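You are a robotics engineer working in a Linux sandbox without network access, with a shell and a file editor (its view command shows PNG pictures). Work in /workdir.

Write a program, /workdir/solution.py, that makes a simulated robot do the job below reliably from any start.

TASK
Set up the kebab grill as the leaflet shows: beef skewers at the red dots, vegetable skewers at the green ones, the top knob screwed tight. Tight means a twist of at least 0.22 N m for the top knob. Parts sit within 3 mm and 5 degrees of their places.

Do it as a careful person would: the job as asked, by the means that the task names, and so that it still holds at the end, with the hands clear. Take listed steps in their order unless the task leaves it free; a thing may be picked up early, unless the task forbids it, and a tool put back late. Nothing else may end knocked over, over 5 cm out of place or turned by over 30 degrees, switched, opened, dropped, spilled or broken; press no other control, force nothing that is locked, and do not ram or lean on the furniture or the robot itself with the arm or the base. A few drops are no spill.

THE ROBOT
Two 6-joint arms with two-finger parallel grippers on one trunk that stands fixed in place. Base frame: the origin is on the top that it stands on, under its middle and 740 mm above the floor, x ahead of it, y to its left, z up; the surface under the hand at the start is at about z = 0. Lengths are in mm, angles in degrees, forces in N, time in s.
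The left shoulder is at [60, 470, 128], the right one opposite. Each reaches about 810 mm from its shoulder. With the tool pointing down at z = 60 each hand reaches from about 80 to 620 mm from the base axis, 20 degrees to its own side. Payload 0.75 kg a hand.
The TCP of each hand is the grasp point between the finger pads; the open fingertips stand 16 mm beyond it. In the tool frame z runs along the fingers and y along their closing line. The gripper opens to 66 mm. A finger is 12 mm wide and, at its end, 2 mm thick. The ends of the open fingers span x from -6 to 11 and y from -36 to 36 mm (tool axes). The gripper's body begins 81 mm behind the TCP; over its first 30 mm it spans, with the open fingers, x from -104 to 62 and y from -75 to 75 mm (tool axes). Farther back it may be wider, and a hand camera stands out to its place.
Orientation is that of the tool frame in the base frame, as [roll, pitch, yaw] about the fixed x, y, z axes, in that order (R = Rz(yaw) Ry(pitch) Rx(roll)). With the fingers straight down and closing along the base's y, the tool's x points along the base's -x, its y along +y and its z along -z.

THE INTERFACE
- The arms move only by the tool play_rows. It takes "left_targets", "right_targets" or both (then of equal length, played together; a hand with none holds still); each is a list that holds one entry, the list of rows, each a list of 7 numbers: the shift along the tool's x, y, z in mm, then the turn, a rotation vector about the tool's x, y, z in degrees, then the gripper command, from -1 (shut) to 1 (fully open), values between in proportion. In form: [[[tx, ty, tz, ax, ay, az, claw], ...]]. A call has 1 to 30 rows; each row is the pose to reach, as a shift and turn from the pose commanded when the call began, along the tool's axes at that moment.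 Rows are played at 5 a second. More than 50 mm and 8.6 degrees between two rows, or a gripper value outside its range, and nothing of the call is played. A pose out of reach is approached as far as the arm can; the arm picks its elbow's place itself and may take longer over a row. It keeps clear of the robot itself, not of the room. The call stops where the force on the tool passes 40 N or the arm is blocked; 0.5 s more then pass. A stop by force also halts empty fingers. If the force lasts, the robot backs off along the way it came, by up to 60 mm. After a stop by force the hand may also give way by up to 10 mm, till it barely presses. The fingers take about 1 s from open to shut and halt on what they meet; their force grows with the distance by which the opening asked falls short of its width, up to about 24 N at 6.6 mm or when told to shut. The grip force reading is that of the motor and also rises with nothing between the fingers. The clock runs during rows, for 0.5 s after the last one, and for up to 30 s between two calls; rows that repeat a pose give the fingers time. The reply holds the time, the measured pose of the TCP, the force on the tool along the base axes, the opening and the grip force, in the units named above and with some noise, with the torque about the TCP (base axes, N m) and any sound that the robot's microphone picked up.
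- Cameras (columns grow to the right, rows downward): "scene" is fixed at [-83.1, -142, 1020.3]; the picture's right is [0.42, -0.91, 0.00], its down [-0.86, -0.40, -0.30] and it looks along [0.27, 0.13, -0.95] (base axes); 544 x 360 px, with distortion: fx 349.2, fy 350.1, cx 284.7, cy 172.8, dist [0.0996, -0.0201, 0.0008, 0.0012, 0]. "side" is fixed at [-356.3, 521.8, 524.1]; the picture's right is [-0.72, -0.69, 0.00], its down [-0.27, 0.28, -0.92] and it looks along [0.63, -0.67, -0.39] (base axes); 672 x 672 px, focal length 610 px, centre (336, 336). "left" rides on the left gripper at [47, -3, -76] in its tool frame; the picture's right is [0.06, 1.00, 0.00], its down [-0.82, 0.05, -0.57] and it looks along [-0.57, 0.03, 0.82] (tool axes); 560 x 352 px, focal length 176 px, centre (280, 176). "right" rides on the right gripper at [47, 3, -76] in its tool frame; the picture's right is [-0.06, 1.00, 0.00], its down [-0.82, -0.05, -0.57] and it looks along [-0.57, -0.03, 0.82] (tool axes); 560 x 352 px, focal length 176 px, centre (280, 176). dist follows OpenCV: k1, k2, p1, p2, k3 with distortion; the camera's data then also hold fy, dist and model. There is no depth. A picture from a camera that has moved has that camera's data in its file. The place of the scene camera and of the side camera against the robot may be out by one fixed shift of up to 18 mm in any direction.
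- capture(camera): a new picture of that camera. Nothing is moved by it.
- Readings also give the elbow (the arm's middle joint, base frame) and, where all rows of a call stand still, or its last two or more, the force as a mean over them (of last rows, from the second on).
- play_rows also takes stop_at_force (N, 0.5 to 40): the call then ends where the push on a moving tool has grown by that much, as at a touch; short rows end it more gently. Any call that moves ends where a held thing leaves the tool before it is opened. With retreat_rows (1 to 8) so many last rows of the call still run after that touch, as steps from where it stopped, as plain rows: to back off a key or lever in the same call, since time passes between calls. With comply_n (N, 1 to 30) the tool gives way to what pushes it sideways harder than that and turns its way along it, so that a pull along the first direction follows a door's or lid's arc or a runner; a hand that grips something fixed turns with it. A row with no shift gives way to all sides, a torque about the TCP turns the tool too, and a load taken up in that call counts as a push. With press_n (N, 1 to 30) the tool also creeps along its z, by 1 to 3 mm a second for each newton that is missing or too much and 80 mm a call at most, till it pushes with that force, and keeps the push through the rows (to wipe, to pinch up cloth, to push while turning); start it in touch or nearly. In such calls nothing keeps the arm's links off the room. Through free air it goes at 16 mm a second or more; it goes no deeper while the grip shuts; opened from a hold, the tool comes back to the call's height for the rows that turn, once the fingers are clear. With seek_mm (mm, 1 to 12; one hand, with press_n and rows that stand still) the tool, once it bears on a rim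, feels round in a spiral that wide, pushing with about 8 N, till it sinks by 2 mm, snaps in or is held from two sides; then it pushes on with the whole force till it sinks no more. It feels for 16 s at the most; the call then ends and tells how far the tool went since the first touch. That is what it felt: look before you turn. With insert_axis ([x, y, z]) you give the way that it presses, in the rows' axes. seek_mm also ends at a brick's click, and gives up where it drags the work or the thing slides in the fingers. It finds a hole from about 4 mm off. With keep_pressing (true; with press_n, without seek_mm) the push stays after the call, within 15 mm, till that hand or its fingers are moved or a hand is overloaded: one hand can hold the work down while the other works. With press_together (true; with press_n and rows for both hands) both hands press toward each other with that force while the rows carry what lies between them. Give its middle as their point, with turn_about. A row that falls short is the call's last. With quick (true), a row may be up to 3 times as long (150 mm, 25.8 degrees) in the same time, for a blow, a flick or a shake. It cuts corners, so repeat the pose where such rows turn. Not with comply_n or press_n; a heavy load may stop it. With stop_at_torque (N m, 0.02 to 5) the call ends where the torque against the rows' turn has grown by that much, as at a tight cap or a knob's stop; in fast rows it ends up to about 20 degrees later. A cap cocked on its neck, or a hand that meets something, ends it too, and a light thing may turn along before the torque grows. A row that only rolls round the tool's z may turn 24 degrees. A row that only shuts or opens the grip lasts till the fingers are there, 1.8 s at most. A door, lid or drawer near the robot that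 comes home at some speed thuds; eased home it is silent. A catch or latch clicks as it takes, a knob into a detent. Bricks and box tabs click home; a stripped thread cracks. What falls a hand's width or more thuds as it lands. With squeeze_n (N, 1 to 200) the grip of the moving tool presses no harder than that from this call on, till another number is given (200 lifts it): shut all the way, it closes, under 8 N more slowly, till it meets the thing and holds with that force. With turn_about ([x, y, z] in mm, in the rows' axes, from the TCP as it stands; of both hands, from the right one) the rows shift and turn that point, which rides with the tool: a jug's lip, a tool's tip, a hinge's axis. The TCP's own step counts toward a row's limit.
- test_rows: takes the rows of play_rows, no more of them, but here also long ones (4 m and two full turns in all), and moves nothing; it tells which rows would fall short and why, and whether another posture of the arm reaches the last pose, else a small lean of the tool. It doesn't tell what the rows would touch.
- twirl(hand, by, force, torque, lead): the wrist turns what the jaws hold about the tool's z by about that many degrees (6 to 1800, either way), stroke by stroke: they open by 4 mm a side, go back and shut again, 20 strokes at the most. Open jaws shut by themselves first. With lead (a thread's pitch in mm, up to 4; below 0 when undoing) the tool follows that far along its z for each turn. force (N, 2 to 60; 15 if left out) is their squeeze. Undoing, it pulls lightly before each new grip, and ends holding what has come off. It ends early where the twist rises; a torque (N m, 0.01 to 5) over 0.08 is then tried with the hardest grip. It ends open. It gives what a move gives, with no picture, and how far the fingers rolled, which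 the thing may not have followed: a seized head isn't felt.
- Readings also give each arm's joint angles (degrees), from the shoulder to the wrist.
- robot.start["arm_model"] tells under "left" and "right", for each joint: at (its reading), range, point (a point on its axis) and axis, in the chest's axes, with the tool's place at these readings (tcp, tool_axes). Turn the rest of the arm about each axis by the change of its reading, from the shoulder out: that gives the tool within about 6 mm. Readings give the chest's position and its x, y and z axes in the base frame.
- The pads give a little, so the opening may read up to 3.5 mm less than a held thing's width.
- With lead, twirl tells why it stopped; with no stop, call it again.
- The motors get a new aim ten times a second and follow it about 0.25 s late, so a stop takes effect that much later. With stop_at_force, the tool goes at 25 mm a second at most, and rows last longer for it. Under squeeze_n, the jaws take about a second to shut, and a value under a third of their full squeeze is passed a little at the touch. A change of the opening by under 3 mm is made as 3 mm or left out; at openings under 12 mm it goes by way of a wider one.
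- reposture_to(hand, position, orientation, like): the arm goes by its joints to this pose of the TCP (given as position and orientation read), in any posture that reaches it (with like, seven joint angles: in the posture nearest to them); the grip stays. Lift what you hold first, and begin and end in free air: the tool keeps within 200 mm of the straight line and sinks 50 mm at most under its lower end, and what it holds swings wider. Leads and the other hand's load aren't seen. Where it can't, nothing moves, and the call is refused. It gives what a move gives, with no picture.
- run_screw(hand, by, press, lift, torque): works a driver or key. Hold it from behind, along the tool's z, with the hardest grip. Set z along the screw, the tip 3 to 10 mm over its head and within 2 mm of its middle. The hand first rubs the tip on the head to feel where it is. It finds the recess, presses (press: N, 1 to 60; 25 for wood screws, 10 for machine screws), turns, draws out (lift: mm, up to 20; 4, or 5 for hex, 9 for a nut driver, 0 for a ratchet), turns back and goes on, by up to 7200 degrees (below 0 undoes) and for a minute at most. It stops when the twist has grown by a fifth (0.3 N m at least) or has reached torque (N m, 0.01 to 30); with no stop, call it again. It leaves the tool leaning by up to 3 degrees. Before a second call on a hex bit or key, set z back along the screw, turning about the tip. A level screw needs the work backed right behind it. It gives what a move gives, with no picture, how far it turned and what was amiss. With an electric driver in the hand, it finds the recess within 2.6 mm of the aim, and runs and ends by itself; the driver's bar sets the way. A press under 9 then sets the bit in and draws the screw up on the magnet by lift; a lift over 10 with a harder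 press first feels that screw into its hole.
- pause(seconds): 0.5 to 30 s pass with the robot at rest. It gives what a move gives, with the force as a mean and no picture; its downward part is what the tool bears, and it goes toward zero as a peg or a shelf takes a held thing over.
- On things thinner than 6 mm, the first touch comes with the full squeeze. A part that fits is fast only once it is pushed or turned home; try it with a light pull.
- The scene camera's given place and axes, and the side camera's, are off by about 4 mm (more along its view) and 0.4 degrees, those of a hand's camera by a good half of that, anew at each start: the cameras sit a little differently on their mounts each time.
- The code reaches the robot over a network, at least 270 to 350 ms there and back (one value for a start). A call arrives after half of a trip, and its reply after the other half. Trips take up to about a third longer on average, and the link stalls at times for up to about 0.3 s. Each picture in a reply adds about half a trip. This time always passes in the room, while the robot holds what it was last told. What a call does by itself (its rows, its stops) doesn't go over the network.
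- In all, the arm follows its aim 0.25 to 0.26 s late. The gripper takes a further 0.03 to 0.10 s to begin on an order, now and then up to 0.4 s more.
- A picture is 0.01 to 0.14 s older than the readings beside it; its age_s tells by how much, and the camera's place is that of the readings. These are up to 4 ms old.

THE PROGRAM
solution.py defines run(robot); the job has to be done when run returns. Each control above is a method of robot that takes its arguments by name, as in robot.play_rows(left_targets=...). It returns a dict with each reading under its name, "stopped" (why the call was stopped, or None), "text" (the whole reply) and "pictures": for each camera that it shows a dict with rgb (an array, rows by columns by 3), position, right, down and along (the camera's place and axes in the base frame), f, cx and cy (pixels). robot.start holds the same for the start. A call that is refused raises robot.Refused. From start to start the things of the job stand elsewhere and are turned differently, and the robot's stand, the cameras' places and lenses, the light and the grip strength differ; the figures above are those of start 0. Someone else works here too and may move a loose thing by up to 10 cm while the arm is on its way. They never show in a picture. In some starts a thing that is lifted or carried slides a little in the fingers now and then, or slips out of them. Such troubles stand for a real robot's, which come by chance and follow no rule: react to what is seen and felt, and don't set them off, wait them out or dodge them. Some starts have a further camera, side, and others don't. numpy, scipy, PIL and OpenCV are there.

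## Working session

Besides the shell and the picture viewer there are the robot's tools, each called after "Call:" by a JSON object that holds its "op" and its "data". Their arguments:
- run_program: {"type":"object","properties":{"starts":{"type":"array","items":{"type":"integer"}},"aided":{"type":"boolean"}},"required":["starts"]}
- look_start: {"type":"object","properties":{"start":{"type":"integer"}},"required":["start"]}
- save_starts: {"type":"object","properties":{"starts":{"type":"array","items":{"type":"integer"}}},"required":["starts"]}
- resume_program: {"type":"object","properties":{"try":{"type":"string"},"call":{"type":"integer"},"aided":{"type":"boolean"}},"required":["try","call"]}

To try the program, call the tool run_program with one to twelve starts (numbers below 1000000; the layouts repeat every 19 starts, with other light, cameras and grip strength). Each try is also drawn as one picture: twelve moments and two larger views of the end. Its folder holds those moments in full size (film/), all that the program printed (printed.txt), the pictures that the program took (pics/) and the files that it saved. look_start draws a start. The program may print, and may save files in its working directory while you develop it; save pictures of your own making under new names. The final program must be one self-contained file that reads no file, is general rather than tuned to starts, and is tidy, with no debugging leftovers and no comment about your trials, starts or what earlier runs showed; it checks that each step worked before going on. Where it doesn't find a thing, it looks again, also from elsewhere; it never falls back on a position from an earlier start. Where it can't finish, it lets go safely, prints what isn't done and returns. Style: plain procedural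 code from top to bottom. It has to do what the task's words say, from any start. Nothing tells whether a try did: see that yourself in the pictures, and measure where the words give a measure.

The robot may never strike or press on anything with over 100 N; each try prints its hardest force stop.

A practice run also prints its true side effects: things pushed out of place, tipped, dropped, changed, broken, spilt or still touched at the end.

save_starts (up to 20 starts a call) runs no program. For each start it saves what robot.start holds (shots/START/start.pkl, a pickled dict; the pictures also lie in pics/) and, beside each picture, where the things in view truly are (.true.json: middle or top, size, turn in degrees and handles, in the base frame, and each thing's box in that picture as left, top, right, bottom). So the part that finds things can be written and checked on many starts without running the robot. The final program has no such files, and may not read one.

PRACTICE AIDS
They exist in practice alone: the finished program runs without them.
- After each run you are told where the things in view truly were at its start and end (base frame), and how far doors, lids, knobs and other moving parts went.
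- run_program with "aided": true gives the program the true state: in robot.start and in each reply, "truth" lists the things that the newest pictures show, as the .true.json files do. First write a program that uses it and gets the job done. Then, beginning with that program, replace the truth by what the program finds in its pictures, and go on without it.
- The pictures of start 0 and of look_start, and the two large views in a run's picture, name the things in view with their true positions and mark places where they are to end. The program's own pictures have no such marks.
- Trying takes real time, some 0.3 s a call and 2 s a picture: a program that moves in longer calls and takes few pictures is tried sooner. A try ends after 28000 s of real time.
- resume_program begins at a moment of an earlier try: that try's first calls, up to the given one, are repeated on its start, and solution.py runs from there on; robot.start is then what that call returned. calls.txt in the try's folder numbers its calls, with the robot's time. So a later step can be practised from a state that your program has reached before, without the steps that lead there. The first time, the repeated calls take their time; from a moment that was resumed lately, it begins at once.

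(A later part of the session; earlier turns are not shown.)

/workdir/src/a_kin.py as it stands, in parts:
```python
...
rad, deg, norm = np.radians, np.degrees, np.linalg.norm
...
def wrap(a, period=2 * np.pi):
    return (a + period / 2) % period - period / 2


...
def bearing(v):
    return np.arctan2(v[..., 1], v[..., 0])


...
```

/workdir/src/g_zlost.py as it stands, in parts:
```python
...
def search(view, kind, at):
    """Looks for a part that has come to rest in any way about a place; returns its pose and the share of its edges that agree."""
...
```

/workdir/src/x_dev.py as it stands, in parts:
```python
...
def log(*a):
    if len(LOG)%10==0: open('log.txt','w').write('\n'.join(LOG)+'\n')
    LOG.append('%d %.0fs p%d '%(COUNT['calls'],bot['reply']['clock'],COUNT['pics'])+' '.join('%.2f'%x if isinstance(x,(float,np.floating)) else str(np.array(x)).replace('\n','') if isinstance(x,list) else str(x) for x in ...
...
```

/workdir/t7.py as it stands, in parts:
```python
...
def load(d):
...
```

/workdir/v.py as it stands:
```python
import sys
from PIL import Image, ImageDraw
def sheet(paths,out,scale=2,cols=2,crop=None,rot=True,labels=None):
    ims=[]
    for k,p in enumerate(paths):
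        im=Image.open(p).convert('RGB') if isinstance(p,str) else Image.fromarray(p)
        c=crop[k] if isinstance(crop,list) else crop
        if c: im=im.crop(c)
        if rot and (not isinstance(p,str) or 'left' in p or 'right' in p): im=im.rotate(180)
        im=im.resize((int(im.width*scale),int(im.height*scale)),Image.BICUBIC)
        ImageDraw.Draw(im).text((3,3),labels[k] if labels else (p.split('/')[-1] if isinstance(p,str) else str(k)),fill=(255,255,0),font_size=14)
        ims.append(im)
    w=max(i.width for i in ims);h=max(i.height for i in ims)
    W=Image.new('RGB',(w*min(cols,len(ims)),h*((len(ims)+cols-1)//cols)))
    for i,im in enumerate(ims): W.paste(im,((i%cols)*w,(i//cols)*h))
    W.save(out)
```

```bash
cd /workdir && for s in 0 32; do echo "== $s"; awk '/handle/{f=1} f' runs/012_start$s/log.txt | sed 's/  */ /g' | cut -c1-150 | grep -v "stroke [1-9] \|stroke 1[0-2] " ; done
```

```text
== 0
475 1064s p94 handle 3 0.69 [-3.5 4.2 -0.2]
475 1064s p94 handle 1 0.88 [2.5 3.5 0.2]
475 1064s p94 handle 5 0.61 [ 4.4 2.1 -0. ]
475 1064s p94 CHECKPOINT step
475 1064s p94 MOUNT beef skewer 3 5 right 19.48 25.00 under [ 45.6 20.1 65.4 22.5 83.7 -64.7]
480 1080s p95 locate beef skewer 3 0.74 [ 3.1 4.7 -0. ]
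482 1082s p96 locate beef skewer 3 0.62 [-0.3 -0. -0. ]
486 1089s p96 shut [-0.4 -0.4 -1.3] 9.10 23.90
493 1099s p97 LEFT beef skewer 3 0.91 [-0.1 5.5 0.1] -0.00
493 1099s p97 base 0.88 59 [ 0.9 0.3 -0.2 0.2]
493 1099s p97 CHECKPOINT step
495 1105s p97 peer right 1.00 176.34 [-0.3 -0.4 0.9] 1.00
496 1105s p98 handle 3 0.77 [-0.7 6.6 -0. ]
496 1105s p98 handle 1 0.67 [ 1.5 3.6 -0.2]
496 1105s p98 handle 5 0.80 [-1.9 5. 0.1]
496 1105s p98 handle 4 0.82 [ 1.7 6.7 -0.2]
496 1105s p98 handle 2 0.49 [ 3.5 -1.2 -0.1]
496 1105s p98 handle 0 0.75 [-0.9 5. -0.1]
496 1105s p98 MOUNT star 1 None left 12.77 20.00 under [-32.6 24.6 99.3 2.2 36.1 -5.3]
500 1118s p99 locate star 1 0.97 [-1.8 2.3 -0.7]
502 1121s p100 locate star 1 0.86 [-0.5 -0.3 -1. ]
507 1129s p100 shut [-0.6 0.7 -2.1] 25.20 23.90
508 1131s p100 bring True 14.97 [-65. 29.4 37.4 8.7 94.8 -23.9]
510 1137s p101 hold star 0.79 [ 0.2 -0.2 -0.5] [-0.1 0.4 -0.4]
510 1137s p101 note None
510 1137s p101 base 0.00 5 [0. 0. 0. 0.]
511 1141s p101 at 38.00 [-1.7 -1.8 36.3] [ 3.2 -5.8 2.5]
514 1145s p101 at 21.00 [-0.5 -0.4 31.9] [ 1.8 -2.7 3.5]
515 1150s p101 wiggle 1.50 22.20 [ 3.3 -6.6 1.8]
516 1151s p101 at 21.00 [ 0.6 0.6 19.5] [ 3.8 -7.2 2.8]
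517 1153s p101 at 7.00 [0.9 0.3 5.5] [ 3.5 -6.7 1.9]
518 1155s p101 at -7.00 [ 0.6 0.6 -0.1] [ 1.4 -4.5 5.5]
519 1158s p101 at 0.00 [0.6 0.6 3. ] [ 2.4 -5.8 2.2]
522 1162s p102 LEFT star 1 0.82 [ 0.9 0.4 -0.3] -1.83
522 1162s p102 base 0.86 22 [ 0.1 -0.2 -0. -0.1]
522 1162s p102 CHECKPOINT step
522 1162s p102 MOUNT knob 1 None right 10.46 36.00 over [37.1 51.7 55.1 37.8 66.4 93.5]
526 1176s p103 locate knob 1 0.91 [ 0.3 -0.5 -0.1]
528 1178s p104 locate knob 1 0.72 [-0.4 -0.1 -0.2]
534 1187s p104 shut [ 1.6 -0.3 -0. ] 30.80 23.50
535 1190s p104 bring True 21.18 [ 48.4 27.9 45.9 34.4 93.3 113.3]
537 1194s p105 hold knob 0.71 [ 0.4 -0. -1.5] [ 0. -0.1 0. ]
537 1194s p105 note None
537 1194s p105 base 0.00 0 [0. 0. 0. 0.]
538 1197s p105 at 14.00 [-0.4 0.7 15.4] [4.7 3.8 2. ]
542 1202s p105 at -3.00 [-0.1 -0.1 7.7] [4.4 4.6 6.9]
543 1208s p105 wiggle 1.50 7.56 [2.1 3.1 5.5]
544 1212s p105 wiggle 3.00 -1.24 [3.4 2.4 1.8]
545 1213s p105 at -3.00 [ 0.3 -1.7 -1.2] [2.6 2.7 2.2]
546 1214s p105 at -7.00 [ 0.2 -1.7 -1.3] [4.8 2.4 5.9]
547 1219s p105 wiggle 2.00 -1.50 [3.4 1.5 5.3]
548 1220s p105 at -7.00 [ 0.3 -1.5 -1.4] [-3.6 -3.6 -4.6]
549 1221s p105 at 0.00 [ 0.3 -1.6 3.1] [-4.8 -6.9 -2. ]
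552 1226s p106 LEFT knob 1 0.67 [-0. -1.2 -1.6] -0.00
552 1226s p106 base 0.00 0 [0. 0. 0. 0.]
552 1226s p106 CHECKPOINT step
552 1226s p106 range 0.00 120.00 -1.58 2
555 1234s p107 knob at 0.76 [ 2. -0.8 -1.6]
559 1248s p107 stroke 0 False -0.33 -1.99 [ 3.4 -1.9 -0.6] [-2.1 -5.8 0.5] [ -9. -13. 13.] 30.40
570 1284s p108 knob at 0.59 [ 0.1 -0.6 -2.1]
587 1342s p109 knob at 0.57 [ 0.2 -0.9 -3.9]
604 1400s p110 knob at 0.64 [-0.2 0.3 -6.2]
614 1436s p110 stroke 13 False -0.21 -7.21 [ 3.4 -2. -5.2] [-1.7 -5.6 0.5] [-23. 15. 10.] 30.40
618 1450s p110 stroke 14 False -0.50 -7.63 [ 3.9 -2. -5.5] [-1.2 -8.7 -0.3] [16. -7. 10.] 32.20
621 1457s p111 knob at 0.62 [ 1.3 -2.5 -6.1]
623 1464s p111 stroke 15 False -0.34 -7.29 [ 3.6 -2. -6.5] [-1. -6.9 -0.3] [-14. 6. 9.] 32.90
627 1478s p111 stroke 16 False -0.07 -7.71 [ 4.1 -2.2 -5.6] [ 0.7 -3.9 0.7] [-23. 4. 9.] 30.40
631 1486s p111 play_rows | stopped in row 21 (right hand): the torque grew by the amount asked; the commanded pose is now the measured one | 
631 1491s p111 stroke 17 True 7.35 -8.10 [ 3. -1.5 -6.6] [0.3 2.2 5.1] [ -2. 1. -17.] 32.20
635 1498s p112 knob at 0.67 [-0.1 -0.1 -8.9]
636 1501s p112 twist [3.] [] 46.20
637 1502s p112 twist [5.] [] 46.20
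638 1504s p112 twist [2.] [] 46.20
640 1506s p112 twist [26.] [23.] 30.40
641 1508s p112 twist [34.] [31.] 30.40
642 1509s p112 twist [32.] [29.] 30.40
643 1511s p112 twist [48.] [45.] 30.40
644 1512s p112 twist [52.] [49.] 30.40
646 1517s p112 CHECKPOINT step
== 32
428 964s p89 handle 3 0.70 [-0.5 7.2 -0. ]
428 964s p89 handle 1 0.71 [-5.3 3.7 -0. ]
428 964s p89 CHECKPOINT step
428 964s p89 MOUNT beef skewer 2 1 left 19.48 25.00 under [-49.9 6.3 84.6 -16.8 70.3 43.2]
432 975s p90 locate beef skewer 2 0.76 [-0.2 0.8 0. ]
434 978s p91 locate beef skewer 2 0.76 [0.5 0.7 0. ]
437 983s p91 shut [-0.6 -1. -1. ] 8.60 32.70
444 993s p92 LEFT beef skewer 2 0.81 [1.5 4.9 0.2] -0.00
444 993s p92 base 1.00 61 [-0.3 -0.2 0.1 0.1]
444 993s p92 CHECKPOINT step
447 1003s p92 peer left 1.00 171.65 [ 0. -0. 1.] 1.00
448 1003s p93 handle 3 0.88 [-0.6 6.5 -0.2]
448 1003s p93 handle 1 0.78 [-0.5 5.1 0. ]
448 1003s p93 handle 5 0.66 [1.1 5.9 0. ]
448 1003s p93 handle 2 0.81 [ 0.2 5.6 -0.1]
448 1003s p93 handle 0 0.94 [ 1.1 6.2 -0. ]
448 1003s p93 handle 4 0.90 [ 2.1 5.3 -0. ]
448 1003s p93 MOUNT star 1 None left 14.13 20.00 under [-29.8 33.3 83.7 11.4 45.2 -30.9]
451 1011s p94 locate star 1 0.99 [ 0.4 0.5 -0. ]
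453 1014s p95 locate star 1 0.96 [0. 0.3 0. ]
456 1019s p95 shut [-0.4 0.4 -1.4] 25.30 33.30
457 1022s p95 bring True 17.36 [-60. 18.8 54.5 -0. 86.4 0.1]
459 1028s p96 hold star 0.74 [-0.2 -0.6 -0. ] [ 0.1 -0.1 0. ]
459 1028s p96 note None
459 1028s p96 base 0.00 7 [0. 0. 0. 0.]
460 1032s p96 at 38.00 [ 0.9 0.6 36.7] [ 2.8 -4.1 1.3]
462 1035s p96 at 21.00 [-0.2 0. 19.3] [ 3.2 -4.3 1.5]
463 1037s p96 at 7.00 [-0.4 0.2 4.9] [ 3. -4.4 0.8]
464 1039s p96 at -7.00 [-0.4 0.2 -0. ] [ 3. -3. 4.6]
465 1042s p96 at 0.00 [-1.5 -0.2 5.6] [ 0.2 1.2 -1.4]
468 1046s p97 LEFT star 1 0.84 [-0.8 0.7 0.4] -1.40
468 1046s p97 base 0.00 4 [0. 0. 0. 0.]
468 1046s p97 CHECKPOINT step
468 1046s p97 MOUNT knob 1 None right 12.63 28.00 over [ 47.8 17.9 113.5 -21.4 23.2 -144.4]
473 1063s p98 locate knob 1 0.92 [-0.7 0.2 -0.2]
475 1065s p99 locate knob 1 0.72 [-0.2 0.3 -0.2]
480 1073s p99 shut [-0.6 0.4 -1.6] 32.30 33.20
481 1075s p99 bring True 24.79 [ 67.5 26.7 43.9 -12.9 84. -153.6]
483 1080s p100 hold knob 0.73 [-1.9 -0.7 -0.3] [-0. -0.2 -0. ]
483 1080s p100 note None
483 1080s p100 base 0.00 0 [0. 0. 0. 0.]
484 1083s p100 at 14.00 [ 1.3 -0.8 13.9] [2.7 6.9 2.9]
489 1090s p100 at -3.00 [ 0.6 0.1 -0.8] [6.5 9.2 2.3]
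490 1091s p100 at -7.00 [ 1. 0.5 -1.1] [2.8 6.8 5.3]
491 1096s p100 wiggle 2.00 -1.11 [-1.6 -5.1 1.7]
492 1097s p100 at -7.00 [ 0.9 0.5 -1.1] [ 0. -3.1 -1.1]
493 1098s p100 at 0.00 [0.8 0.5 3. ] [ 0.3 -4.6 -1.8]
496 1101s p101 LEFT knob 1 0.74 [ 0.7 -0.5 -2.1] -0.00
496 1101s p101 base 0.00 0 [0. 0. 0. 0.]
496 1101s p101 CHECKPOINT step
496 1101s p101 range 200.00 340.00 -2.08 0
501 1119s p102 knob at 0.69 [ 0.1 -0.9 -1.6]
505 1132s p102 stroke 0 False 200.48 -2.10 [ 0.5 0.9 -0.4] [-4.5 5.7 -2.3] [12. 3. 7.] 30.40
516 1167s p103 knob at 0.55 [ 0.1 0.4 -1.8]
533 1223s p104 knob at 0.46 [ 0.8 0.1 -4.2]
551 1286s p105 knob at 0.54 [ 0.6 0.3 -6.3]
561 1328s p105 stroke 13 False 199.95 -7.71 [-0. 0.7 -5.9] [-5.1 5.6 -1.1] [-10. -25. 7.] 31.40
565 1344s p105 stroke 14 False 199.89 -8.20 [ 0.1 0.8 -5.3] [-4.5 7.6 0.1] [ 0. -14. 8.] 31.70
568 1351s p106 knob at 0.52 [ 0.4 0.2 -7.9]
570 1353s p106 play_rows | stopped in row 20 (left hand): the torque grew by the amount asked; the commanded pose is now the measured one | 
570 1359s p106 stroke 15 True 234.85 -8.41 [-0.2 -0.2 -7.2] [ 0.4 -0.5 5.8] [ 26. 2. -34.] 30.40
574 1365s p107 knob at 0.49 [-2.3 1.1 -5.6]
575 1367s p107 twist [5.] [] 45.40
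576 1369s p107 twist [5.] [] 45.40
577 1370s p107 twist [5.] [] 45.40
579 1373s p107 twist [14.] [9.] 31.00
580 1374s p107 twist [25.] [20.] 30.40
581 1376s p107 twist [34.] [29.] 30.40
582 1377s p107 twist [47.] [42.] 30.40
583 1379s p107 twist [43.] [38.] 30.40
585 1383s p107 CHECKPOINT step
```

```bash
cd /workdir && cat > t75.py <<'EOF'
from lib import *
for d in sys.argv[1:]:
    O=pickle.load(open(d+'/out.pkl','rb')); B=O['grill']['T']
    ser=[]
    b=[t for t in O['truth'][max(O['truth'])] if 'base' in t['name']][0]; c=np.array(b['centre'][:2]); y0=rad(b['yaw']+90); fine=y0+wrap(bearing(B[:3,0])-y0,np.pi/3)
    for n,tr in sorted(O['truth'].items()):
        for t in tr or []:
            if 'star' in t['name'] and t['centre'][2]>200 and norm(np.array(t['centre'][:2])-c)<10: ser.append('p%d z%d %.1f'%(n,t['centre'][2],deg(wrap(rad(t['yaw']+90)-fine,np.pi/3))))
    print(d[-2:],' | '.join(ser)); print('   ',[l.split(' ',2)[2].strip() for l in open(d+'/log.txt') if 'LEFT star' in l])
EOF
python t75.py runs/012_start*
```

```text
t0 p101 z275 -0.2 | p102 z230 -2.2 | p103 z230 -2.2 | p104 z230 -2.2 | p105 z230 -2.2 | p106 z230 -1.2 | p107 z230 -1.2 | p108 z230 -1.2 | p109 z230 -1.2 | p110 z230 -1.2 | p111 z230 -1.2 | p112 z230 -1.2 | p113 z230 -1.2
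    ['p102 LEFT star 1 0.82 [ 0.9  0.4 -0.3] -1.83']
21 p109 z274 -6.3 | p110 z230 -1.3 | p111 z230 -1.3 | p112 z230 -1.3 | p113 z230 -1.3 | p114 z230 -1.3 | p115 z230 -1.3 | p116 z230 -0.3 | p117 z230 -0.3 | p118 z230 0.7 | p119 z230 0.7 | p120 z230 0.7
    ['p110 LEFT star 1 0.67 [-1.5 -0.1  0.5] -1.45']
23 p97 z273 3.1 | p98 z230 -0.9 | p99 z230 -0.9 | p100 z230 -0.9 | p101 z230 -0.9 | p102 z230 -0.9 | p103 z230 -0.9 | p104 z230 -0.9 | p105 z230 0.1 | p106 z230 0.1 | p107 z230 0.1
    ['p98 LEFT star 1 0.80 [-0.7  0.4  0.4] -0.91']
25 p103 z275 0.7 | p104 z230 -1.3 | p105 z230 -1.3 | p106 z230 -1.3 | p107 z230 -1.3 | p108 z230 -1.3 | p109 z230 -1.3 | p110 z230 -0.3 | p111 z230 -0.3 | p112 z230 -0.3 | p113 z230 -0.3 | p114 z230 -0.3
    ['p104 LEFT star 1 0.80 [-0.8 -0.1  1.1] -1.11']
27 p92 z276 -0.7 | p93 z230 7.3 | p94 z230 5.3 | p95 z230 -0.7 | p96 z230 -0.7 | p97 z230 -0.7 | p98 z230 -0.7 | p99 z230 0.3 | p100 z230 0.3 | p101 z230 0.3 | p102 z230 0.3 | p103 z230 0.3 | p104 z230 0.3
    ['p93 LEFT star 1 0.61 [0.1 0.1 0.3] 7.70', 'p94 LEFT star 1 0.67 [0.  1.3 0.5] 5.95', 'p95 LEFT star 1 0.60 [-0.6  1.5  0.5] -0.19']
32 p96 z276 0.4 | p97 z230 -0.6 | p98 z230 -0.6 | p99 z230 -0.6 | p100 z230 -0.6 | p101 z230 -0.6 | p102 z230 -0.6 | p103 z230 -0.6 | p104 z230 -0.6 | p105 z230 0.4 | p106 z230 0.4 | p107 z230 0.4 | p108 z230 0.4
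    ['p97 LEFT star 1 0.84 [-0.8  0.7  0.4] -1.40']
33 p105 z274 -6.1 | p106 z230 -0.1 | p107 z230 -0.1 | p108 z230 -0.1 | p109 z230 -0.1 | p110 z230 -0.1 | p111 z230 -0.1 | p112 z230 -0.1 | p113 z230 0.9 | p114 z230 0.9 | p115 z230 0.9 | p116 z230 0.9
    ['p106 LEFT star 1 0.75 [ 0.6  0.5 -0.3] -0.63']
36 p101 z278 0.1 | p102 z230 -6.9 | p103 z230 -6.9 | p104 z230 3.1 | p105 z230 3.1 | p106 z230 3.1 | p107 z230 3.1 | p108 z230 3.1 | p109 z230 3.1 | p110 z230 3.1 | p111 z230 3.1 | p112 z230 3.1 | p113 z230 3.1 | p114 z230 3.1
    ['p102 LEFT star 1 0.65 [-0.8  0.5 -0.2] -7.57', 'p103 LEFT star 1 0.59 [-0.2  0.2 -0.2] -6.78', 'p104 LEFT star 1 0.68 [-1.5  1.9 -0.2] 3.19']
49 p96 z276 0.3 | p97 z230 3.3 | p98 z230 3.3 | p99 z230 2.3 | p100 z230 2.3 | p101 z230 2.3 | p102 z230 2.3 | p103 z230 2.3 | p104 z230 2.3 | p105 z230 2.3 | p106 z230 2.3 | p107 z230 2.3 | p108 z230 2.3 | p109 z230 2.3
    ['p97 LEFT star 1 0.87 [-0.4  0.   0.5] 3.72', 'p98 LEFT star 1 0.84 [-0.2 -0.1  0.5] 3.60', 'p99 LEFT star 1 0.88 [-0.2  0.4  0.4] 2.53']
```

```bash
cd /workdir && cat > dig.py <<'EOF'
import re,sys
for d in sys.argv[2:]:
    L=open(d+'/log.txt').read().split('MOUNT ')[1:]
    for b in L:
        if not re.search(sys.argv[1],b.split('\n')[0]): continue
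        ls=b.split('\n'); w=ls[0].split('[')[0].split(); out='%s %s%s@%s %s%s%s/%s'%(d.split('start')[-1],w[0][:2],w[-6],w[-5][0],w[-4][0],w[-2][:2],w[-1][0],w[-3].split('.')[0])
        for l in ls[1:]:
            w=l.split()
            if len(w)<4: continue
            r=re.sub(r'\s+',' ',' '.join(w[3:])).replace('[ ','[').replace(' ]',']'); nums=re.findall(r'-?\d+\.?\d*',r)
            if w[3]=='locate': out+=' L%s(%.0f)'%(nums[1][1:],sum(float(x)**2 for x in nums[2:4])**.5)
            elif w[3]=='hold': out+=' H%s[%s %s %s]'%(nums[0][1:],nums[1],nums[3],nums[5])
            elif w[3]=='side': out+=' %s S%s[%s z%s|%.0f %s q%s]'%(w[2],nums[0][1:],nums[1][:-1],nums[2][:-3],float(nums[3]),nums[4][:-1],nums[5][:-1])
            elif w[3]=='at': out+=' %.0f'%float(nums[3])
            elif w[3]=='wiggle': out+=' w%.0f'%float(nums[1])
            elif w[3]=='bring' and w[4]=='False': out+=' FREE'
            elif w[3]=='LEFT': out+=' | %s LEFT%s(%s %s %s)'%(w[2],nums[1][1:],*nums[2:5])+(' %s'%nums[5] if 'star' in r else '')
            elif w[3] in('TROUBLE','FIND','PINCH','PUT'): out+=' | '+w[2]+' '+r[:40]
        print(out)
EOF
python dig.py skewer runs/012_start*
```

```text
0 be3@5 l35u/15 L.81(9) L.88(0) p58 S.89[3.0 z0|54 5.0 q0.9] 34 14 2 -0 p59 S.86[-4.0 z-1|-1 -6.4 q0.8] | p60 LEFT.64(-0.9 8.5 0.)
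0 be2@1 l25u/18 L.93(8) L.96(1) p64 S.83[-0.0 z0|24 -0.2 q0.9] 32 16 4 -1 p65 S.79[-1.0 z-1|3 0.8 q0.8] | p66 LEFT.74(1.6 5.6 -0.3)
0 be1@3 l25u/18 L.90(8) L.81(0) p70 S.87[-5.0 z1|82 -6.4 q0.8] 32 16 4 -1 p71 S.87[2.0 z0|6 3.8 q0.8] | p72 LEFT.77(-1.5 3.9 0.)
0 ve1@4 l25u/15 L.86(8) L.87(0) p76 S.76[4.0 z-3|19 1.0 q0.8] 38 16 3 1 p77 S.62[-2.0 z-7|5 -3.6 q0.7] | p78 LEFT.98(3.4 -0.6 -0.1) -0 | p79 LEFT.98(3.8 -1.9 -0.3) -0 | p80 LEFT.98(1.9 4.4 0.4)
0 ve3@0 l25u/16 L.76(7) L.77(1) p84 S.85[-8.0 z-1|61 -6.2 q0.5] 32 15 4 -2 p85 S.85[-0.0 z-4|-5 4.0 q0.5] | p86 LEFT.00(2.1 -1.6 -0.9) -1 | p87 LEFT.70(-0.5 6. -0.4)
0 ve2@2 l25u/28 L.97(8) L.78(1) p91 S.77[-8.0 z0|80 -6.2 q0.6] 33 17 5 -0 p92 S.56[-0.0 z-3|-2 -4.0 q0.6] | p93 LEFT.95(-1.4 3.7 -0.2)
0 be3@5 r25u/19 L.74(6) L.62(0) | p97 LEFT.91(-0.1 5.5 0.1)
21 be3@5 l25u/20 L.83(7) L.86(1) p67 S.81[-2.0 z1|75 -4.6 q0.9] 32 16 4 -1 p68 S.88[-1.0 z0|-2 3.0 q0.9] | p69 LEFT.86(-1. 4.6 -0.2)
21 be2@1 l25u/22 L.93(6) L.74(1) p73 S.83[-7.0 z1|39 -3.0 q0.9] 32 25 40 p75 S.88[-1.0 z0|79 2.4 q0.9] 33 15 4 -2 p76 S.86[-4.0 z0|4 -3.0 q0.8] | p77 LEFT.79(1. 5.5 -0.5)
21 be1@3 l25u/18 L.88(7) L.86(1) p81 S.76[4.0 z1|88 2.8 q0.9] 33 21 8 -2 p82 S.85[2.0 z0|0 -2.0 q0.8] | p83 LEFT.93(1.6 4. -0.1)
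21 ve1@4 l25u/12 L.78(7) L.93(1) p87 S.86[-2.0 z1|166 -1.6 q0.9] 32 15 4 -3 p88 S.59[-1.0 z-1|7 -3.2 q0.8] | p89 LEFT.95(-0.8 2.6 0.)
21 ve3@0 l25u/22 L.85(7) L.81(1) p93 S.80[-10.0 z-1|57 -7.6 q0.8] 32 26 41 p95 S.83[-4.0 z-1|51 -2.8 q0.8] 31 26 41 p97 S.73[-1.0 z1|107 -0.4 q0.9] 32 15 3 -1 p98 S.84[-6.0 z-1|5 -7.0 q0.8] | p99 LEFT.00(1.4 2.5 -0.6)
21 ve2@2 l25u/19 L.61(7) L.84(2) p103 S.76[-3.0 z0|103 -3.0 q0.9] 34 16 5 -2 p104 S.75[-5.0 z-1|0 -7.0 q0.9] | p105 LEFT.67(1.9 6.8 -0.5)
23 be1@1 l25u/22 L.86(5) L.84(0) p55 S.87[-2.0 z0|72 -1.2 q0.9] 31 17 5 -0 p56 S.88[-1.0 z-1|5 -3.8 q0.8] | p57 LEFT.79(0. 6.3 0.1)
23 be2@3 l25u/18 L.74(4) L.76(1) p61 S.88[-0.0 z0|114 -2.4 q0.9] 31 16 5 -1 p62 S.89[-0.0 z-1|1 3.6 q0.8] | p63 LEFT.91(1.6 -3.9 -0.4) -0 | p64 LEFT.87(2.6 -4.4 -0.4) -0 | p65 LEFT.91(4.2 0.8 -0.2)
23 be3@5 l25u/22 L.66(5) L.60(4) p69 S.83[-5.0 z0|36 -4.4 q0.9] 32 15 4 -0 p70 S.83[-2.0 z-3|6 -3.4 q0.8] | p71 LEFT.77(-2.5 4.5 -0.1)
23 ve2@4 l25u/15 L.00(3) L.86(0) p75 S.75[-4.0 z0|46 -2.0 q0.9] 31 16 4 -0 p76 S.63[-0.0 z-3|4 -2.0 q0.8] | p77 LEFT.00(0.7 4.6 0.9)
23 ve3@2 l25u/19 L.78(4) L.74(1) p81 S.61[-0.0 z0|25 -0.8 q0.7] 32 14 5 -0 p82 S.47[-1.0 z-3|1 2.2 q0.7] | p83 LEFT.93(-0.1 6.5 -0.2)
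23 ve1@0 l25u/22 L.93(6) L.86(1) p87 S.77[-1.0 z-1|38 0.4 q0.9] 29 15 5 -1 p88 S.74[-4.0 z-3|1 -8.0 q0.8] | p89 LEFT.79(0.6 5.4 0.1)
23 be2@3 r25u/28 L.71(1) L.74(0) | p93 LEFT.70(2.2 5.3 -0.1)
25 be3@1 l25u/19 L.67(4) L.69(0) p54 S.91[-0.0 z1|85 0.8 q0.9] 32 17 5 -0 p55 S.93[-4.0 z-1|1 -0.2 q0.8] | p56 LEFT.70(-0.7 5.5 0.)
25 be2@3 l25u/18 L.75(3) L.00(0) p60 S.86[4.0 z-3|59 -0.0 q0.7] 33 17 5 0 p61 S.85[1.0 z-6|3 -1.8 q0.6] | p62 LEFT.83(0.1 6.9 0.2)
25 be1@5 l25u/22 L.00(4) L.86(0) p66 S.86[-0.0 z1|18 -1.0 q0.9] 33 17 6 0 p67 S.89[2.0 z-1|1 6.0 q0.8] | p68 LEFT.79(1.1 5. 0.2)
25 ve3@4 l25u/15 L.85(3) L.84(0) p72 S.70[-0.0 z-1|23 -1.2 q0.9] 34 27 44 p74 S.67[-0.0 z0|12 -3.2 q0.9] 33 27 44 p76 S.70[-5.0 z0|57 -7.0 q0.9] 32 16 5 -0 p77 S.68[5.0 z-3|7 8.4 q0.8] | p78 LEFT.80(0. 6.5 -0.)
25 ve2@0 l25u/24 L.83(4) L.84(0) p82 S.79[3.0 z1|1 7.0 q0.9] 33 16 6 0 p83 S.87[-0.0 z-1|1 -2.8 q0.8] | p84 LEFT.72(-2.2 4.6 -0.1)
25 ve1@2 l25u/19 L.98(3) L.98(0) p88 S.72[-0.0 z-3|341 -0.6 q0.7] 33 17 5 0 p89 S.47[3.0 z-6|18 3.6 q0.7] | p90 LEFT.64(-5.2 3.7 0.2) 0 | p91 LEFT.81(-0.9 5.2 0.1)
25 be1@5 r25u/19 L.88(6) L.95(1) | p95 LEFT.95(0.8 4.1 0.6)
25 be3@1 l25u/19 L.48(10) L.60(1) | p99 LEFT.62(-0.5 6.4 -0.1)
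27 be3@1 l25u/21 L.71(5) L.88(0) p54 S.89[3.0 z-1|179 2.8 q0.9] 36 15 4 0 p55 S.87[-3.0 z-4|-1 -6.6 q0.8] | p56 LEFT.68(-2.8 5.4 0.1)
27 be1@3 l25u/22 L.70(3) L.83(0) p60 S.82[-1.0 z0|103 -1.0 q0.9] 34 16 4 -0 p61 S.88[-0.0 z-1|-0 1.4 q0.9] | p62 LEFT.71(-0.2 5.8 0.1)
27 be2@5 l25u/20 L.76(1) L.62(0) p66 S.76[-2.0 z0|66 -2.6 q0.9] 34 27 42 p68 S.78[1.0 z0|49 2.0 q0.9] 33 16 4 0 p69 S.81[-2.0 z-1|2 -3.4 q0.8] | p70 LEFT.52(-0.9 6.9 -0.4)
27 ve3@0 l25u/21 L.73(3) L.64(1) p74 S.70[3.0 z-3|192 2.2 q0.9] 33 15 5 0 p75 S.69[-0.0 z-4|1 -4.0 q0.9] | p76 LEFT.71(-1.5 5.3 -0.1)
27 ve2@4 l25u/19 L.59(3) L.64(1) p80 S.66[-5.0 z-1|169 -3.6 q0.9] 32 16 5 -0 p81 S.52[-0.0 z-3|3 -2.2 q0.8] | p82 LEFT.78(0.6 5.2 0.4)
27 ve1@2 l25u/19 L.48(3) L.74(0) p86 S.45[-0.0 z-6|146 -0.4 q0.1] 31 17 4 -6 -6 p87 S.30[-0.0 z-1|23 -0.8 q0.1] | p88 LEFT.73(-1.5 3.9 0.1)
32 be3@5 l25u/21 L.88(7) L.83(0) p54 S.88[-0.0 z1|7 3.6 q0.9] 32 15 4 -1 p55 S.89[-0.0 z0|-4 4.0 q0.8] | p56 LEFT.81(0.8 5.2 0.)
32 be2@1 l25u/22 L.97(6) L.98(1) p60 S.84[1.0 z0|91 0.8 q0.9] 32 15 4 -0 p61 S.84[-4.0 z-1|11 -2.8 q0.8] | p62 LEFT.89(-2.5 4.1 0.6)
32 be1@3 l25u/18 L.00(6) L.93(1) p66 S.84[1.0 z1|35 3.2 q0.8] 32 16 4 -1 p67 S.88[1.0 z0|-1 3.0 q0.8] | p68 LEFT.98(0.4 3.6 0.5)
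32 ve3@4 r45u/20 L.68(9) L.72(2) p72 S.85[-6.0 z-1|225 -5.8 q0.8] 32 17 6 -1 p73 S.81[-4.0 z-4|24 -3.4 q0.7] | p74 LEFT.88(4.6 4.9 0.8)
32 ve2@0 l25u/19 L.93(8) L.77(0) p78 S.66[-2.0 z-3|13 1.8 q0.9] 33 27 42 p80 S.55[-1.0 z-3|79 1.2 q0.8] 34 16 5 -0 p81 S.35[-5.0 z-6|14 -4.8 q0.7] | p82 LEFT.79(1.3 7.6 -0.3)
32 ve1@2 l25u/19 L.73(9) L.79(1) p86 S.79[6.0 z0|1 2.0 q0.9] 34 18 8 -0 p87 S.66[-2.0 z-3|0 -6.0 q0.8] | p88 LEFT.89(1.2 4.8 -0.2)
32 be2@1 l25u/19 L.76(1) L.76(1) | p92 LEFT.81(1.5 4.9 0.2)
33 be3@1 l25u/20 L.78(5) L.81(0) p62 S.86[1.0 z-4|92 2.0 q0.9] 34 14 4 4 p63 S.89[-4.0 z-6|4 -0.8 q0.8] | p64 LEFT.60(-0.5 5.7 0.1)
33 be1@3 l25u/21 L.93(6) L.95(0) p68 S.84[5.0 z-1|26 2.0 q0.7] 33 27 40 p70 S.81[-6.0 z1|33 -6.6 q0.8] 30 16 7 -0 p71 S.84[-1.0 z-1|5 2.6 q0.8] | p72 LEFT.77(4.3 2.6 0.) -0 | p73 LEFT.67(4.3 4.9 -0.)
33 be2@5 l25u/22 L.63(4) L.67(1) p77 S.86[1.0 z0|49 -0.4 q0.9] 30 15 3 0 p78 S.88[1.0 z-3|21 1.0 q0.8] | p79 LEFT.68(0. 7. -0.1)
33 ve2@4 l25u/15 L.90(3) L.93(0) p83 S.84[-1.0 z-1|74 1.2 q0.8] 32 14 5 0 p84 S.80[-1.0 z-6|3 3.0 q0.7] | p85 LEFT.83(-0.4 6.8 0.5)
33 ve1@0 l25u/16 L.63(4) L.62(2) p89 S.86[3.0 z-4|98 2.6 q0.7] 28 21 8 1 p90 S.81[-2.0 z-9|11 -4.4 q0.6] | p91 LEFT.69(-0.8 6.7 -0.3)
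33 ve3@2 l25u/28 L.68(6) L.93(0) p95 S.71[-2.0 z-6|104 -3.0 q0.6] 31 15 5 -6 -6 p96 S.67[-9.0 z-1|-3 -13.1 q0.5] | p97 LEFT.53(1.2 6.5 -0.3)
33 be3@1 l25u/20 L.71(2) L.74(1) | p101 LEFT.74(0.5 5.8 -0.)
36 be2@5 l35u/15 L.68(5) L.69(1) p54 S.84[5.0 z1|52 4.2 q0.9] 34 16 3 -0 p55 S.81[3.0 z-1|7 3.8 q0.9] | p56 LEFT.64(0.6 5.4 -0.2)
36 be1@1 l25u/20 L.88(2) L.88(1) p60 S.76[-0.0 z0|22 -0.2 q0.9] 32 15 4 -1 p61 S.69[-0.0 z-3|10 2.6 q0.8] | p62 LEFT.63(1.2 8.1 -0.4)
36 be3@3 l25u/18 L.76(3) L.70(1) p66 S.83[6.0 z-3|173 5.0 q0.8] 38 16 6 -0 p67 S.70[1.0 z-4|7 3.6 q0.7] | p68 LEFT.57(-2.6 -7.5 -0.1) -0 | p69 LEFT.89(-2. 1.9 -0.2)
36 ve3@4 l25u/15 L.78(4) L.83(1) p73 S.82[4.0 z0|62 4.8 q0.9] 36 16 4 -0 p74 S.73[5.0 z-3|-0 1.4 q0.8] | p75 LEFT.68(-3.9 -2.1 -0.1) 0 | p76 LEFT.67(-5.4 -2.1 -0.4) -0 | p77 LEFT.66(-4.2 -5.3 -0.2)
36 ve2@0 l25u/16 L.68(1) L.93(1) p81 S.89[-2.0 z-1|59 -0.8 q0.7] 32 15 4 -1 p82 S.88[-0.0 z-4|3 -3.4 q0.7] | p83 LEFT.74(-1.1 6.5 -0.1)
36 ve1@2 l25u/28 L.86(2) L.89(0) p87 S.70[-1.0 z-4|175 -1.0 q0.6] 33 18 5 -0 p88 S.68[1.0 z-7|14 3.0 q0.5] | p89 LEFT.71(-3. 5.2 -0.2)
36 ve3@4 r25u/19 L.90(1) L.89(1) | p93 LEFT.74(-2.4 7.9 -0.1)
36 ve3@4 r25u/19 L.78(0) L.75(1) | p97 LEFT.79(-1.7 7.4 0.2)
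49 be3@5 l25u/22 L.83(2) L.81(0) p54 S.90[-0.0 z1|36 -3.6 q0.9] 32 16 5 -0 p55 S.91[-0.0 z-1|0 4.0 q0.8] | p56 LEFT.88(-0.1 4.6 0.1)
49 be2@1 l25u/19 L.93(2) L.88(0) p60 S.83[-2.0 z0|73 -3.4 q0.9] 32 16 5 -0 p61 S.87[-1.0 z-3|3 -3.4 q0.8] | p62 LEFT.95(0.6 6.9 -0.5)
49 be1@3 l25u/22 L.83(2) L.90(0) p66 S.87[-2.0 z0|212 -2.8 q0.8] 33 17 5 -1 p67 S.89[-0.0 z-1|5 3.0 q0.8] | p68 LEFT.88(4.3 2.5 0.1) -0 | p69 LEFT.98(3.8 -0.3 -0.2) -0 | p70 LEFT.00(3.3 -4. -0.5)
49 ve2@4 l25u/15 L.90(2) L.86(0) p74 S.73[-1.0 z-1|101 0.2 q0.9] 32 16 4 -1 p75 S.61[-0.0 z-1|18 3.8 q0.8] | p76 LEFT.98(1.2 4.4 0.3)
49 ve3@0 l25u/16 L.78(1) L.70(0) p80 S.88[-5.0 z-3|34 -8.6 q0.7] 32 16 4 -0 p81 S.81[-0.0 z-6|-2 -4.0 q0.6] | p82 LEFT.91(0.1 5.8 -0.8)
49 ve1@2 l25u/23 L.95(1) L.86(0) p86 S.61[1.0 z-1|159 -0.4 q0.7] 32 17 6 -0 p87 S.45[-0.0 z-4|2 3.4 q0.6] | p88 LEFT.73(-1.2 5.9 0.1)
49 be1@3 r25u/28 L.60(1) L.71(0) | p92 LEFT.71(0. 5.8 -0.2)
```

```bash
cd /workdir && python dig.py "collar|guard|star|knob" runs/012_start*; python - <<'EOF'
import pickle,glob,re
for d in sorted(glob.glob('/workdir/runs/012_start*')):
    O=pickle.load(open(d+'/out.pkl','rb')); S=[]
    for n,name,r in O['trace']:
        for l in r['text'].split('\n'):
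            if re.search('sound|thud|click|crack|heard',l): S.append((n,l[:80]))
    F=max((max(sum(x*x for x in r[h+'_force'])**.5 for h in('left','right')),n) for n,_,r in O['trace'])
    print(d[-2:],S,'maxF %.0f at %d'%F)
EOF
```

```text
0 co1@N r53u/5 L.89(3) L.88(1) H.73[3.3 -1. 0.8] 220 202 181 167 147 125 102 80 60 38 17 1 2 | p22 LEFT.84(0.7 0.4 1.3)
0 gu1@N l50o/22 L.79(3) L.78(1) H.76[-0.2 0.2 -0.1] 211 190 168 146 124 102 82 61 38 17 9 w9 w1 2 2 w1 1 3 | p26 LEFT.78(-0.8 0.1 1.8)
0 st1@N l20u/12 L.97(3) L.86(1) H.79[0.2 -0.5 0.4] 36 32 w22 20 6 -0 3 | p102 LEFT.82(0.9 0.4 -0.3) -1.83
0 kn1@N r36o/10 L.91(1) L.72(0) H.71[0.4 -1.5 -0.1] 15 8 w8 w-1 -1 -1 w-2 -1 3 | p106 LEFT.67(-0. -1.2 -1.6)
21 co1@N r46o/7 L.92(2) L.63(0) H.91[1.3 2.1 -0.] 222 200 181 165 144 124 100 80 59 38 17 2 3 | p31 LEFT.78(1.1 0.6 1.9)
21 gu1@N l40o/10 L.70(3) L.69(1) H.67[-0.9 1.1 -1.6] 212 190 168 146 125 103 80 58 38 17 7 w6 w-2 -2 -2 w-2 -2 3 | p35 LEFT.72(3.1 -0.2 1.7)
21 st1@N l20u/15 L.89(2) L.84(1) H.73[0.4 0.7 -0.8] 35 32 w32 w21 20 5 0 3 | p110 LEFT.67(-1.5 -0.1 0.5) -1.45
21 kn1@N r20o/13 L.87(4) L.91(1) H.83[-0.5 1.6 -2.4] 14 8 w-1 -1 -1 w-1 -1 3 | p114 LEFT.73(-0.4 0.6 -0.7)
23 co1@N r46o/7 L.89(1) L.86(0) H.86[-1.9 1.4 -0.1] 221 201 181 168 146 122 102 81 58 38 16 1 3 | p23 LEFT.77(0.7 0.3 0.5)
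23 gu1@N l50o/22 L.78(1) L.79(0) H.79[-0.6 0.8 0.3] 212 190 168 145 124 102 81 59 37 15 10 w9 w1 2 1 w1 1 3 | p27 LEFT.72(1.3 0.9 1.5)
23 st1@N l20u/13 L.97(1) L.92(0) H.72[1. 0.3 -0.4] 40 22 6 1 3 | p98 LEFT.80(-0.7 0.4 0.4) -0.91
23 kn1@N r28o/13 L.98(1) L.73(0) H.77[0.6 0.3 0.] 14 -1 -1 w-1 -2 3 | p102 LEFT.79(0.2 0.4 -1.6)
25 co1@N r46o/7 L.91(2) L.96(1) H.81[-0.9 1.4 -0.4] 223 202 181 164 143 121 101 79 57 36 15 1 3 | p22 LEFT.79(1.4 -1.3 0.8)
25 gu1@N r50o/22 L.76(1) L.64(0) H.71[-0.4 0.9 0.1] 211 191 170 147 126 104 83 64 39 17 7 w-0 -0 -1 w-1 -0 4 | p26 LEFT.74(1.5 -3.1 2.)
25 st1@N l20u/15 L.97(1) L.92(0) H.75[0.1 -0.2 0.6] 38 24 7 0 8 | p104 LEFT.80(-0.8 -0.1 1.1) -1.11
25 kn1@N r20o/13 L.93(2) L.78(1) H.73[0.2 0.4 -2.3] 15 2 -1 w-2 -2 3 | p108 LEFT.74(-1.4 0. -1.2)
27 co1@N r46o/6 L.91(2) L.91(1) H.88[0.1 -0.4 0.] 223 204 182 165 142 123 100 79 58 36 15 2 3 | p22 LEFT.71(-0.4 -0. 0.7)
27 gu1@N l50o/22 L.56(2) L.71(0) H.62[-0.1 0.4 -0.2] 211 190 168 146 124 103 81 61 38 15 9 w9 w1 0 0 w0 0 3 | p26 LEFT.67(2.3 0.7 1.2)
27 st1@N l20u/13 L.88(1) L.78(0) H.64[0.1 -0.1 0.4] 38 20 6 0 3 | p93 LEFT.61(0.1 0.1 0.3) 7.70 0 4 | p94 LEFT.67(0. 1.3 0.5) 5.95 0 3 | p95 LEFT.60(-0.6 1.5 0.5) -0.19
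27 kn1@N l20o/11 L.88(1) L.70(0) H.62[2.7 -1.7 -4.9] 15 6 w-2 -3 -3 w-4 -5 -5 3 | p99 LEFT.77(-0.4 -0. -0.8)
32 co1@N r53u/5 L.91(1) L.89(0) H.72[1.7 0.4 -0.4] 222 200 182 167 146 123 102 81 60 38 17 2 3 | p22 LEFT.74(1.7 0.5 1.4)
32 gu1@N l50o/22 L.75(1) L.80(1) H.66[-0.2 -3. 0.5] 211 188 166 145 123 102 80 60 38 15 6 6 w-2 -2 w-2 -2 3 | p26 LEFT.80(1.2 2.3 1.7)
32 st1@N l20u/14 L.99(1) L.96(0) H.74[-0.2 -0. -0.1] 37 19 5 -0 6 | p97 LEFT.84(-0.8 0.7 0.4) -1.40
32 kn1@N r28o/12 L.92(1) L.72(0) H.73[-1.9 -0.3 -0.2] 14 -1 -1 w-1 -1 3 | p101 LEFT.74(0.7 -0.5 -2.1)
33 co1@N r46o/7 L.91(1) L.96(0) H.88[0.2 0.8 -0.3] 222 205 184 166 144 121 100 79 57 37 15 2 3 | p22 LEFT.80(-0.1 0.7 1.2)
33 gu1@N r50o/22 L.74(1) L.73(0) | p24 TROUBLE a move was stopped in row 8 (rig
33 gu1@N r50o/21 L.72(3) L.66(3) H.79[1.5 1.3 0.4] 212 189 168 146 123 102 81 60 38 15 2 2 w2 2 3 | p30 LEFT.71(0.7 -2.1 1.9)
33 st1@N l20u/14 L.93(1) L.83(0) H.75[1.2 -1.2 -0.1] 39 31 w22 19 5 -1 3 | p106 LEFT.75(0.6 0.5 -0.3) -0.63
33 kn1@N r20o/12 L.94(2) L.77(0) H.69[1.2 0.1 -2.5] 13 -1 -1 w-1 -1 3 | p110 LEFT.71(-0.3 0.2 -1.1)
36 co1@N r53u/5 L.90(1) L.96(1) H.71[3.1 0.3 2.2] 221 202 179 165 142 123 102 80 57 36 15 1 3 | p22 LEFT.80(-1.2 -0.9 0.3)
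36 gu1@N r50o/22 L.74(0) L.65(0) H.67[-1.6 -0.8 4.2] 212 189 167 145 124 102 81 61 38 14 8 w8 w8 w2 -0 -0 w-0 -0 4 | p26 LEFT.76(1.2 -1.4 1.6)
36 st1@N l20u/13 L.92(3) L.82(1) H.78[0.1 -0.8 0.2] 37 19 6 -1 3 | p102 LEFT.65(-0.8 0.5 -0.2) -7.57 -0 3 | p103 LEFT.59(-0.2 0.2 -0.2) -6.78 -0 3 | p104 LEFT.68(-1.5 1.9 -0.2) 3.19
36 kn1@N r20o/10 L.98(1) L.79(0) H.62[0.4 -0.6 -2.4] 14 -2 -2 w-2 -2 3 | p108 LEFT.73(0.5 0.1 -1.8)
49 co1@N r46o/7 L.94(1) L.93(0) H.90[0.5 0.4 -0.2] 220 201 180 165 143 120 99 79 58 36 15 2 2 | p22 LEFT.80(0.5 1. 0.9)
49 gu1@N r50o/22 L.81(1) L.69(0) H.73[-0.5 -1.7 0.2] 212 189 167 146 123 102 80 60 37 15 6 w-2 -2 -2 w-2 -2 3 | p26 LEFT.76(0.2 -0.9 -0.1)
49 st1@N l20u/14 L.99(0) L.97(0) H.81[-0.2 0.2 -0.1] 42 19 5 0 3 | p97 LEFT.87(-0.4 0. 0.5) 3.72 1 3 | p98 LEFT.84(-0.2 -0.1 0.5) 3.60 1 4 | p99 LEFT.88(-0.2 0.4 0.4) 2.53
49 kn1@N r20o/12 L.96(1) L.79(0) H.64[0.3 0. 0.] 14 -1 -1 w-1 -1 3 | p103 LEFT.79(0.4 -0.3 -1.4)
t0 [] maxF 14 at 204
21 [] maxF 14 at 237
23 [] maxF 16 at 161
25 [] maxF 21 at 75
27 [] maxF 14 at 130
32 [] maxF 14 at 141
33 [] maxF 15 at 226
36 [] maxF 14 at 178
49 [] maxF 14 at 135
```

```bash
cd /workdir && python dig.py "cup" runs/012_start* | awk '/ w|TROUBLE|LEFT.*LEFT|FREE/' ; python dig.py cup runs/012_start* | grep -o "LEFT[^)]*)" | python -c "
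import sys,re,numpy as np
A=np.array([[float(x) for x in re.findall(r'-?\d*\.\d*',l)] for l in sys.stdin]); print(len(A),A.mean(0).round(2),A.std(0).round(2),A.min(0),A.max(0))"; for s in 0 21 23 25 27 32 33 36 49; do echo -n "$s: "; awk '/range/{f=1} f' runs/012_start$s/log.txt | sed 's/  */ /g; s/\[ /[/g' | awk '$4=="range"{printf "R%d ",$6-$5} $4=="knob"{printf "k%s:%s ",$6,$9} $4=="stroke"&&$6=="True"{printf "STIFF@%s ",$5} $4=="twist"{printf "%s",$5}'; echo; done
```

```text
0 cu2@3 r25o/16 L.92(1) L.89(0) | p44 TROUBLE a move was stopped in row 8 (rig
21 cu4@0 r25o/10 L.86(3) L.91(0) | p41 TROUBLE a move was stopped in row 7 (rig
33 cu1@5 r25o/16 L.92(1) L.94(0) | p52 TROUBLE a move was stopped in row 7 (rig
54 [ 0.9  -0.2  -0.18 -0.27] [0.04 0.47 0.45 0.68] [ 0.73 -1.   -1.   -1.7 ] [0.95 1.1  0.7  1.4 ]
0: R120 k0.76:-1.6] k0.59:-2.1] k0.57:-3.9] k0.64:-6.2] k0.62:-6.1] STIFF@17 k0.67:-8.9] [3.][5.][2.][26.][34.][32.][48.][52.]
21: R150 k0.67:-0.2] k0.70:-2.2] k0.66:-4.3] k0.60:-6.5] STIFF@14 k0.71:-7.9] [4.][8.][4.][32.][40.][47.]
23: R210 k0.59:-1. k0.50:-1.8] k0.52:-5.1] STIFF@10 k0.59:-7.5] [3.][2.][6.][23.][27.][30.][37.][46.]
25: R180 k0.67:-0.8] k0.57:-2.5] k0.58:-4.7] k0.60:-5.6] STIFF@12 k0.62:-7.8] [8.][9.][8.][24.][27.][31.][38.][52.][48.]
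27: R260 k0.65:-1. k0.67:-4.2] k0.56:-7.3] STIFF@8 k0.59:-7.5] [4.][5.][3.][15.][29.][31.][43.][44.]
32: R140 k0.69:-1.6] k0.55:-1.8] k0.46:-4.2] k0.54:-6.3] k0.52:-7.9] STIFF@15 k0.49:-5.6] [5.][5.][5.][14.][25.][34.][47.][43.]
33: R170 k0.69:-1. k0.46:-2.3] k0.52:-4.9] k0.46:-7.1] STIFF@12 k0.48:-8.3] [9.][4.][5.][29.][44.][44.]
36: R150 k0.63:-0.5] k0.61:-3. k0.69:-4.7] k0.65:-7.3] STIFF@14 k0.62:-7.4] [8.][6.][8.][29.][28.][36.][47.][55.]
49: R160 k0.65:1.3] k0.56:-2.3] k0.60:-4.4] k0.49:-6.6] STIFF@13 k0.50:-7.4] [3.][8.][5.][-10.][5.][27.][33.][45.][39.]
```

```bash
cd /workdir && cat > t76.py <<'EOF'
# things that moved on the table without being held
from lib import *
for d in sys.argv[1:]:
    try: O=pickle.load(open(d+'/out.pkl','rb'))
    except Exception: continue
    L=open(d+'/log.txt').read().split('\n'); seen={}; out=[]
    first=O['truth'].get(1) or []
    known=[(t['name'],np.array(t['centre'])) for t in first]
    for n,tr in sorted(O['truth'].items()):
        for t in tr or []:
            c=np.array(t['centre'])
            same=[k for k in known if k[0]==t['name']]
            if same and min(norm(c-k[1]) for k in same)>4 and abs(c[2]-same[0][1][2])<3:
                out.append('p%d %s %s (%.0f)'%(n,t['name'],c[:2],min(norm(c-k[1]) for k in same))); known.append((t['name'],c))
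    print(d[-11:],out)
EOF
python t76.py runs/012_start* runs/010_start* runs/009_start*; grep -E "sight|misfit|survey" runs/012_start21/log.txt | cut -c1-200 | head -30
```

```text
/012_start0 ['p45 drip cup [ 238. -236.] (19)']
012_start21 ['p2 kebab grill base [261.   2.] (52)', 'p42 drip cup [ 329. -240.] (4)']
012_start23 []
012_start25 []
012_start27 []
012_start32 []
012_start33 ['p25 heater guard [ 424. -177.] (6)', 'p53 drip cup [ 99. -74.] (7)']
012_start36 []
012_start49 []
010_start38 ['p32 drip cup [ 411. -353.] (17)', 'p37 drip cup [ 313. -238.] (30)', 'p42 drip cup [151. -13.] (11)', 'p48 heater collar [ 85. -45.] (412)', 'p48 drip cup [155.  -8.] (6)']
010_start39 ['p33 drip cup [ 187. -277.] (8)', 'p38 heater collar [335. -97.] (116)', 'p44 vegetable skewer [324. 284.] (6)']
010_start40 []
010_start41 ['p27 drip cup [144. 225.] (304)', 'p30 drip cup [ 115. -229.] (5)', 'p40 heater collar [ 355. -279.] (143)', 'p40 drip cup [ 399. -367.] (6)', 'p46 vegetable skewer [410. 214.] (4)', 'p50 drip cup [ 218. -102.] (88)']
010_start43 ['p35 heater collar [ 508. -231.] (61)', 'p51 drip cup [ 437. -243.] (92)']
010_start44 []
010_start46 ['p21 drip cup [ 334. -231.] (46)', 'p27 drip cup [  99. -112.] (7)', 'p37 drip cup [252. -41.] (164)', 'p42 heater collar [372. -68.] (143)', 'p48 vegetable skewer [288. 315.] (6)']
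010_start47 []
010_start49 []
010_start56 ['p20 drip cup [ 332. -130.] (53)', 'p24 drip cup [ 344. -127.] (12)', 'p34 drip cup [ 487. -405.] (23)', 'p39 heater collar [ 203. -522.] (377)', 'p52 drip cup [ 338. -461.] (140)']
009_start20 ['p42 drip cup [ 295. -149.] (5)']
009_start21 ['p2 kebab grill base [295.  23.] (61)', 'p3 kebab grill base [325.  10.] (33)']
009_start23 []
009_start33 []
009_start34 ['p26 drip cup [ 155. -153.] (16)']
009_start35 []
009_start36 []
9 19s p2 sight left 49.45
12 32s p3 sight left 42.92
15 45s p4 sight left 6.23
18 56s p5 sight left 4.42
20 63s p6 sight left 2.41
23 74s p7 sight left 3.14
27 90s p8 sight left 1.05
32 103s p11 sight left 12.22
34 109s p12 sight left 12.05
38 125s p13 sight left 6.47
41 138s p14 sight left 4.14
44 150s p15 sight left 1.35
48 167s p16 sight left 2.48
52 184s p17 sight left 0.82
57 200s p19 sight right 4.46
59 208s p20 sight right 2.47
63 224s p21 sight right 0.51
66 237s p22 sight right 1.65
69 250s p23 sight right 2.07
73 265s p24 sight right 1.08
76 278s p25 sight right 1.37
79 290s p26 misfit [1.1 0.6 1.2 0.8 0.7 1.2 0.7 0.6 0.5 0.8 0.8 0.7 0.6 0.7]
80 290s p27 survey be325,206 be387,268 be263,268 ve325,268 ve263,206 ve387,206 st522,116 gu449,248 co397,-119 cu165,-286 cu232,-180 cu416,-319 cu331,-244 cu263,-369 cu60,-284 kn487,-95
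80 290s p27 CHECKPOINT survey
```

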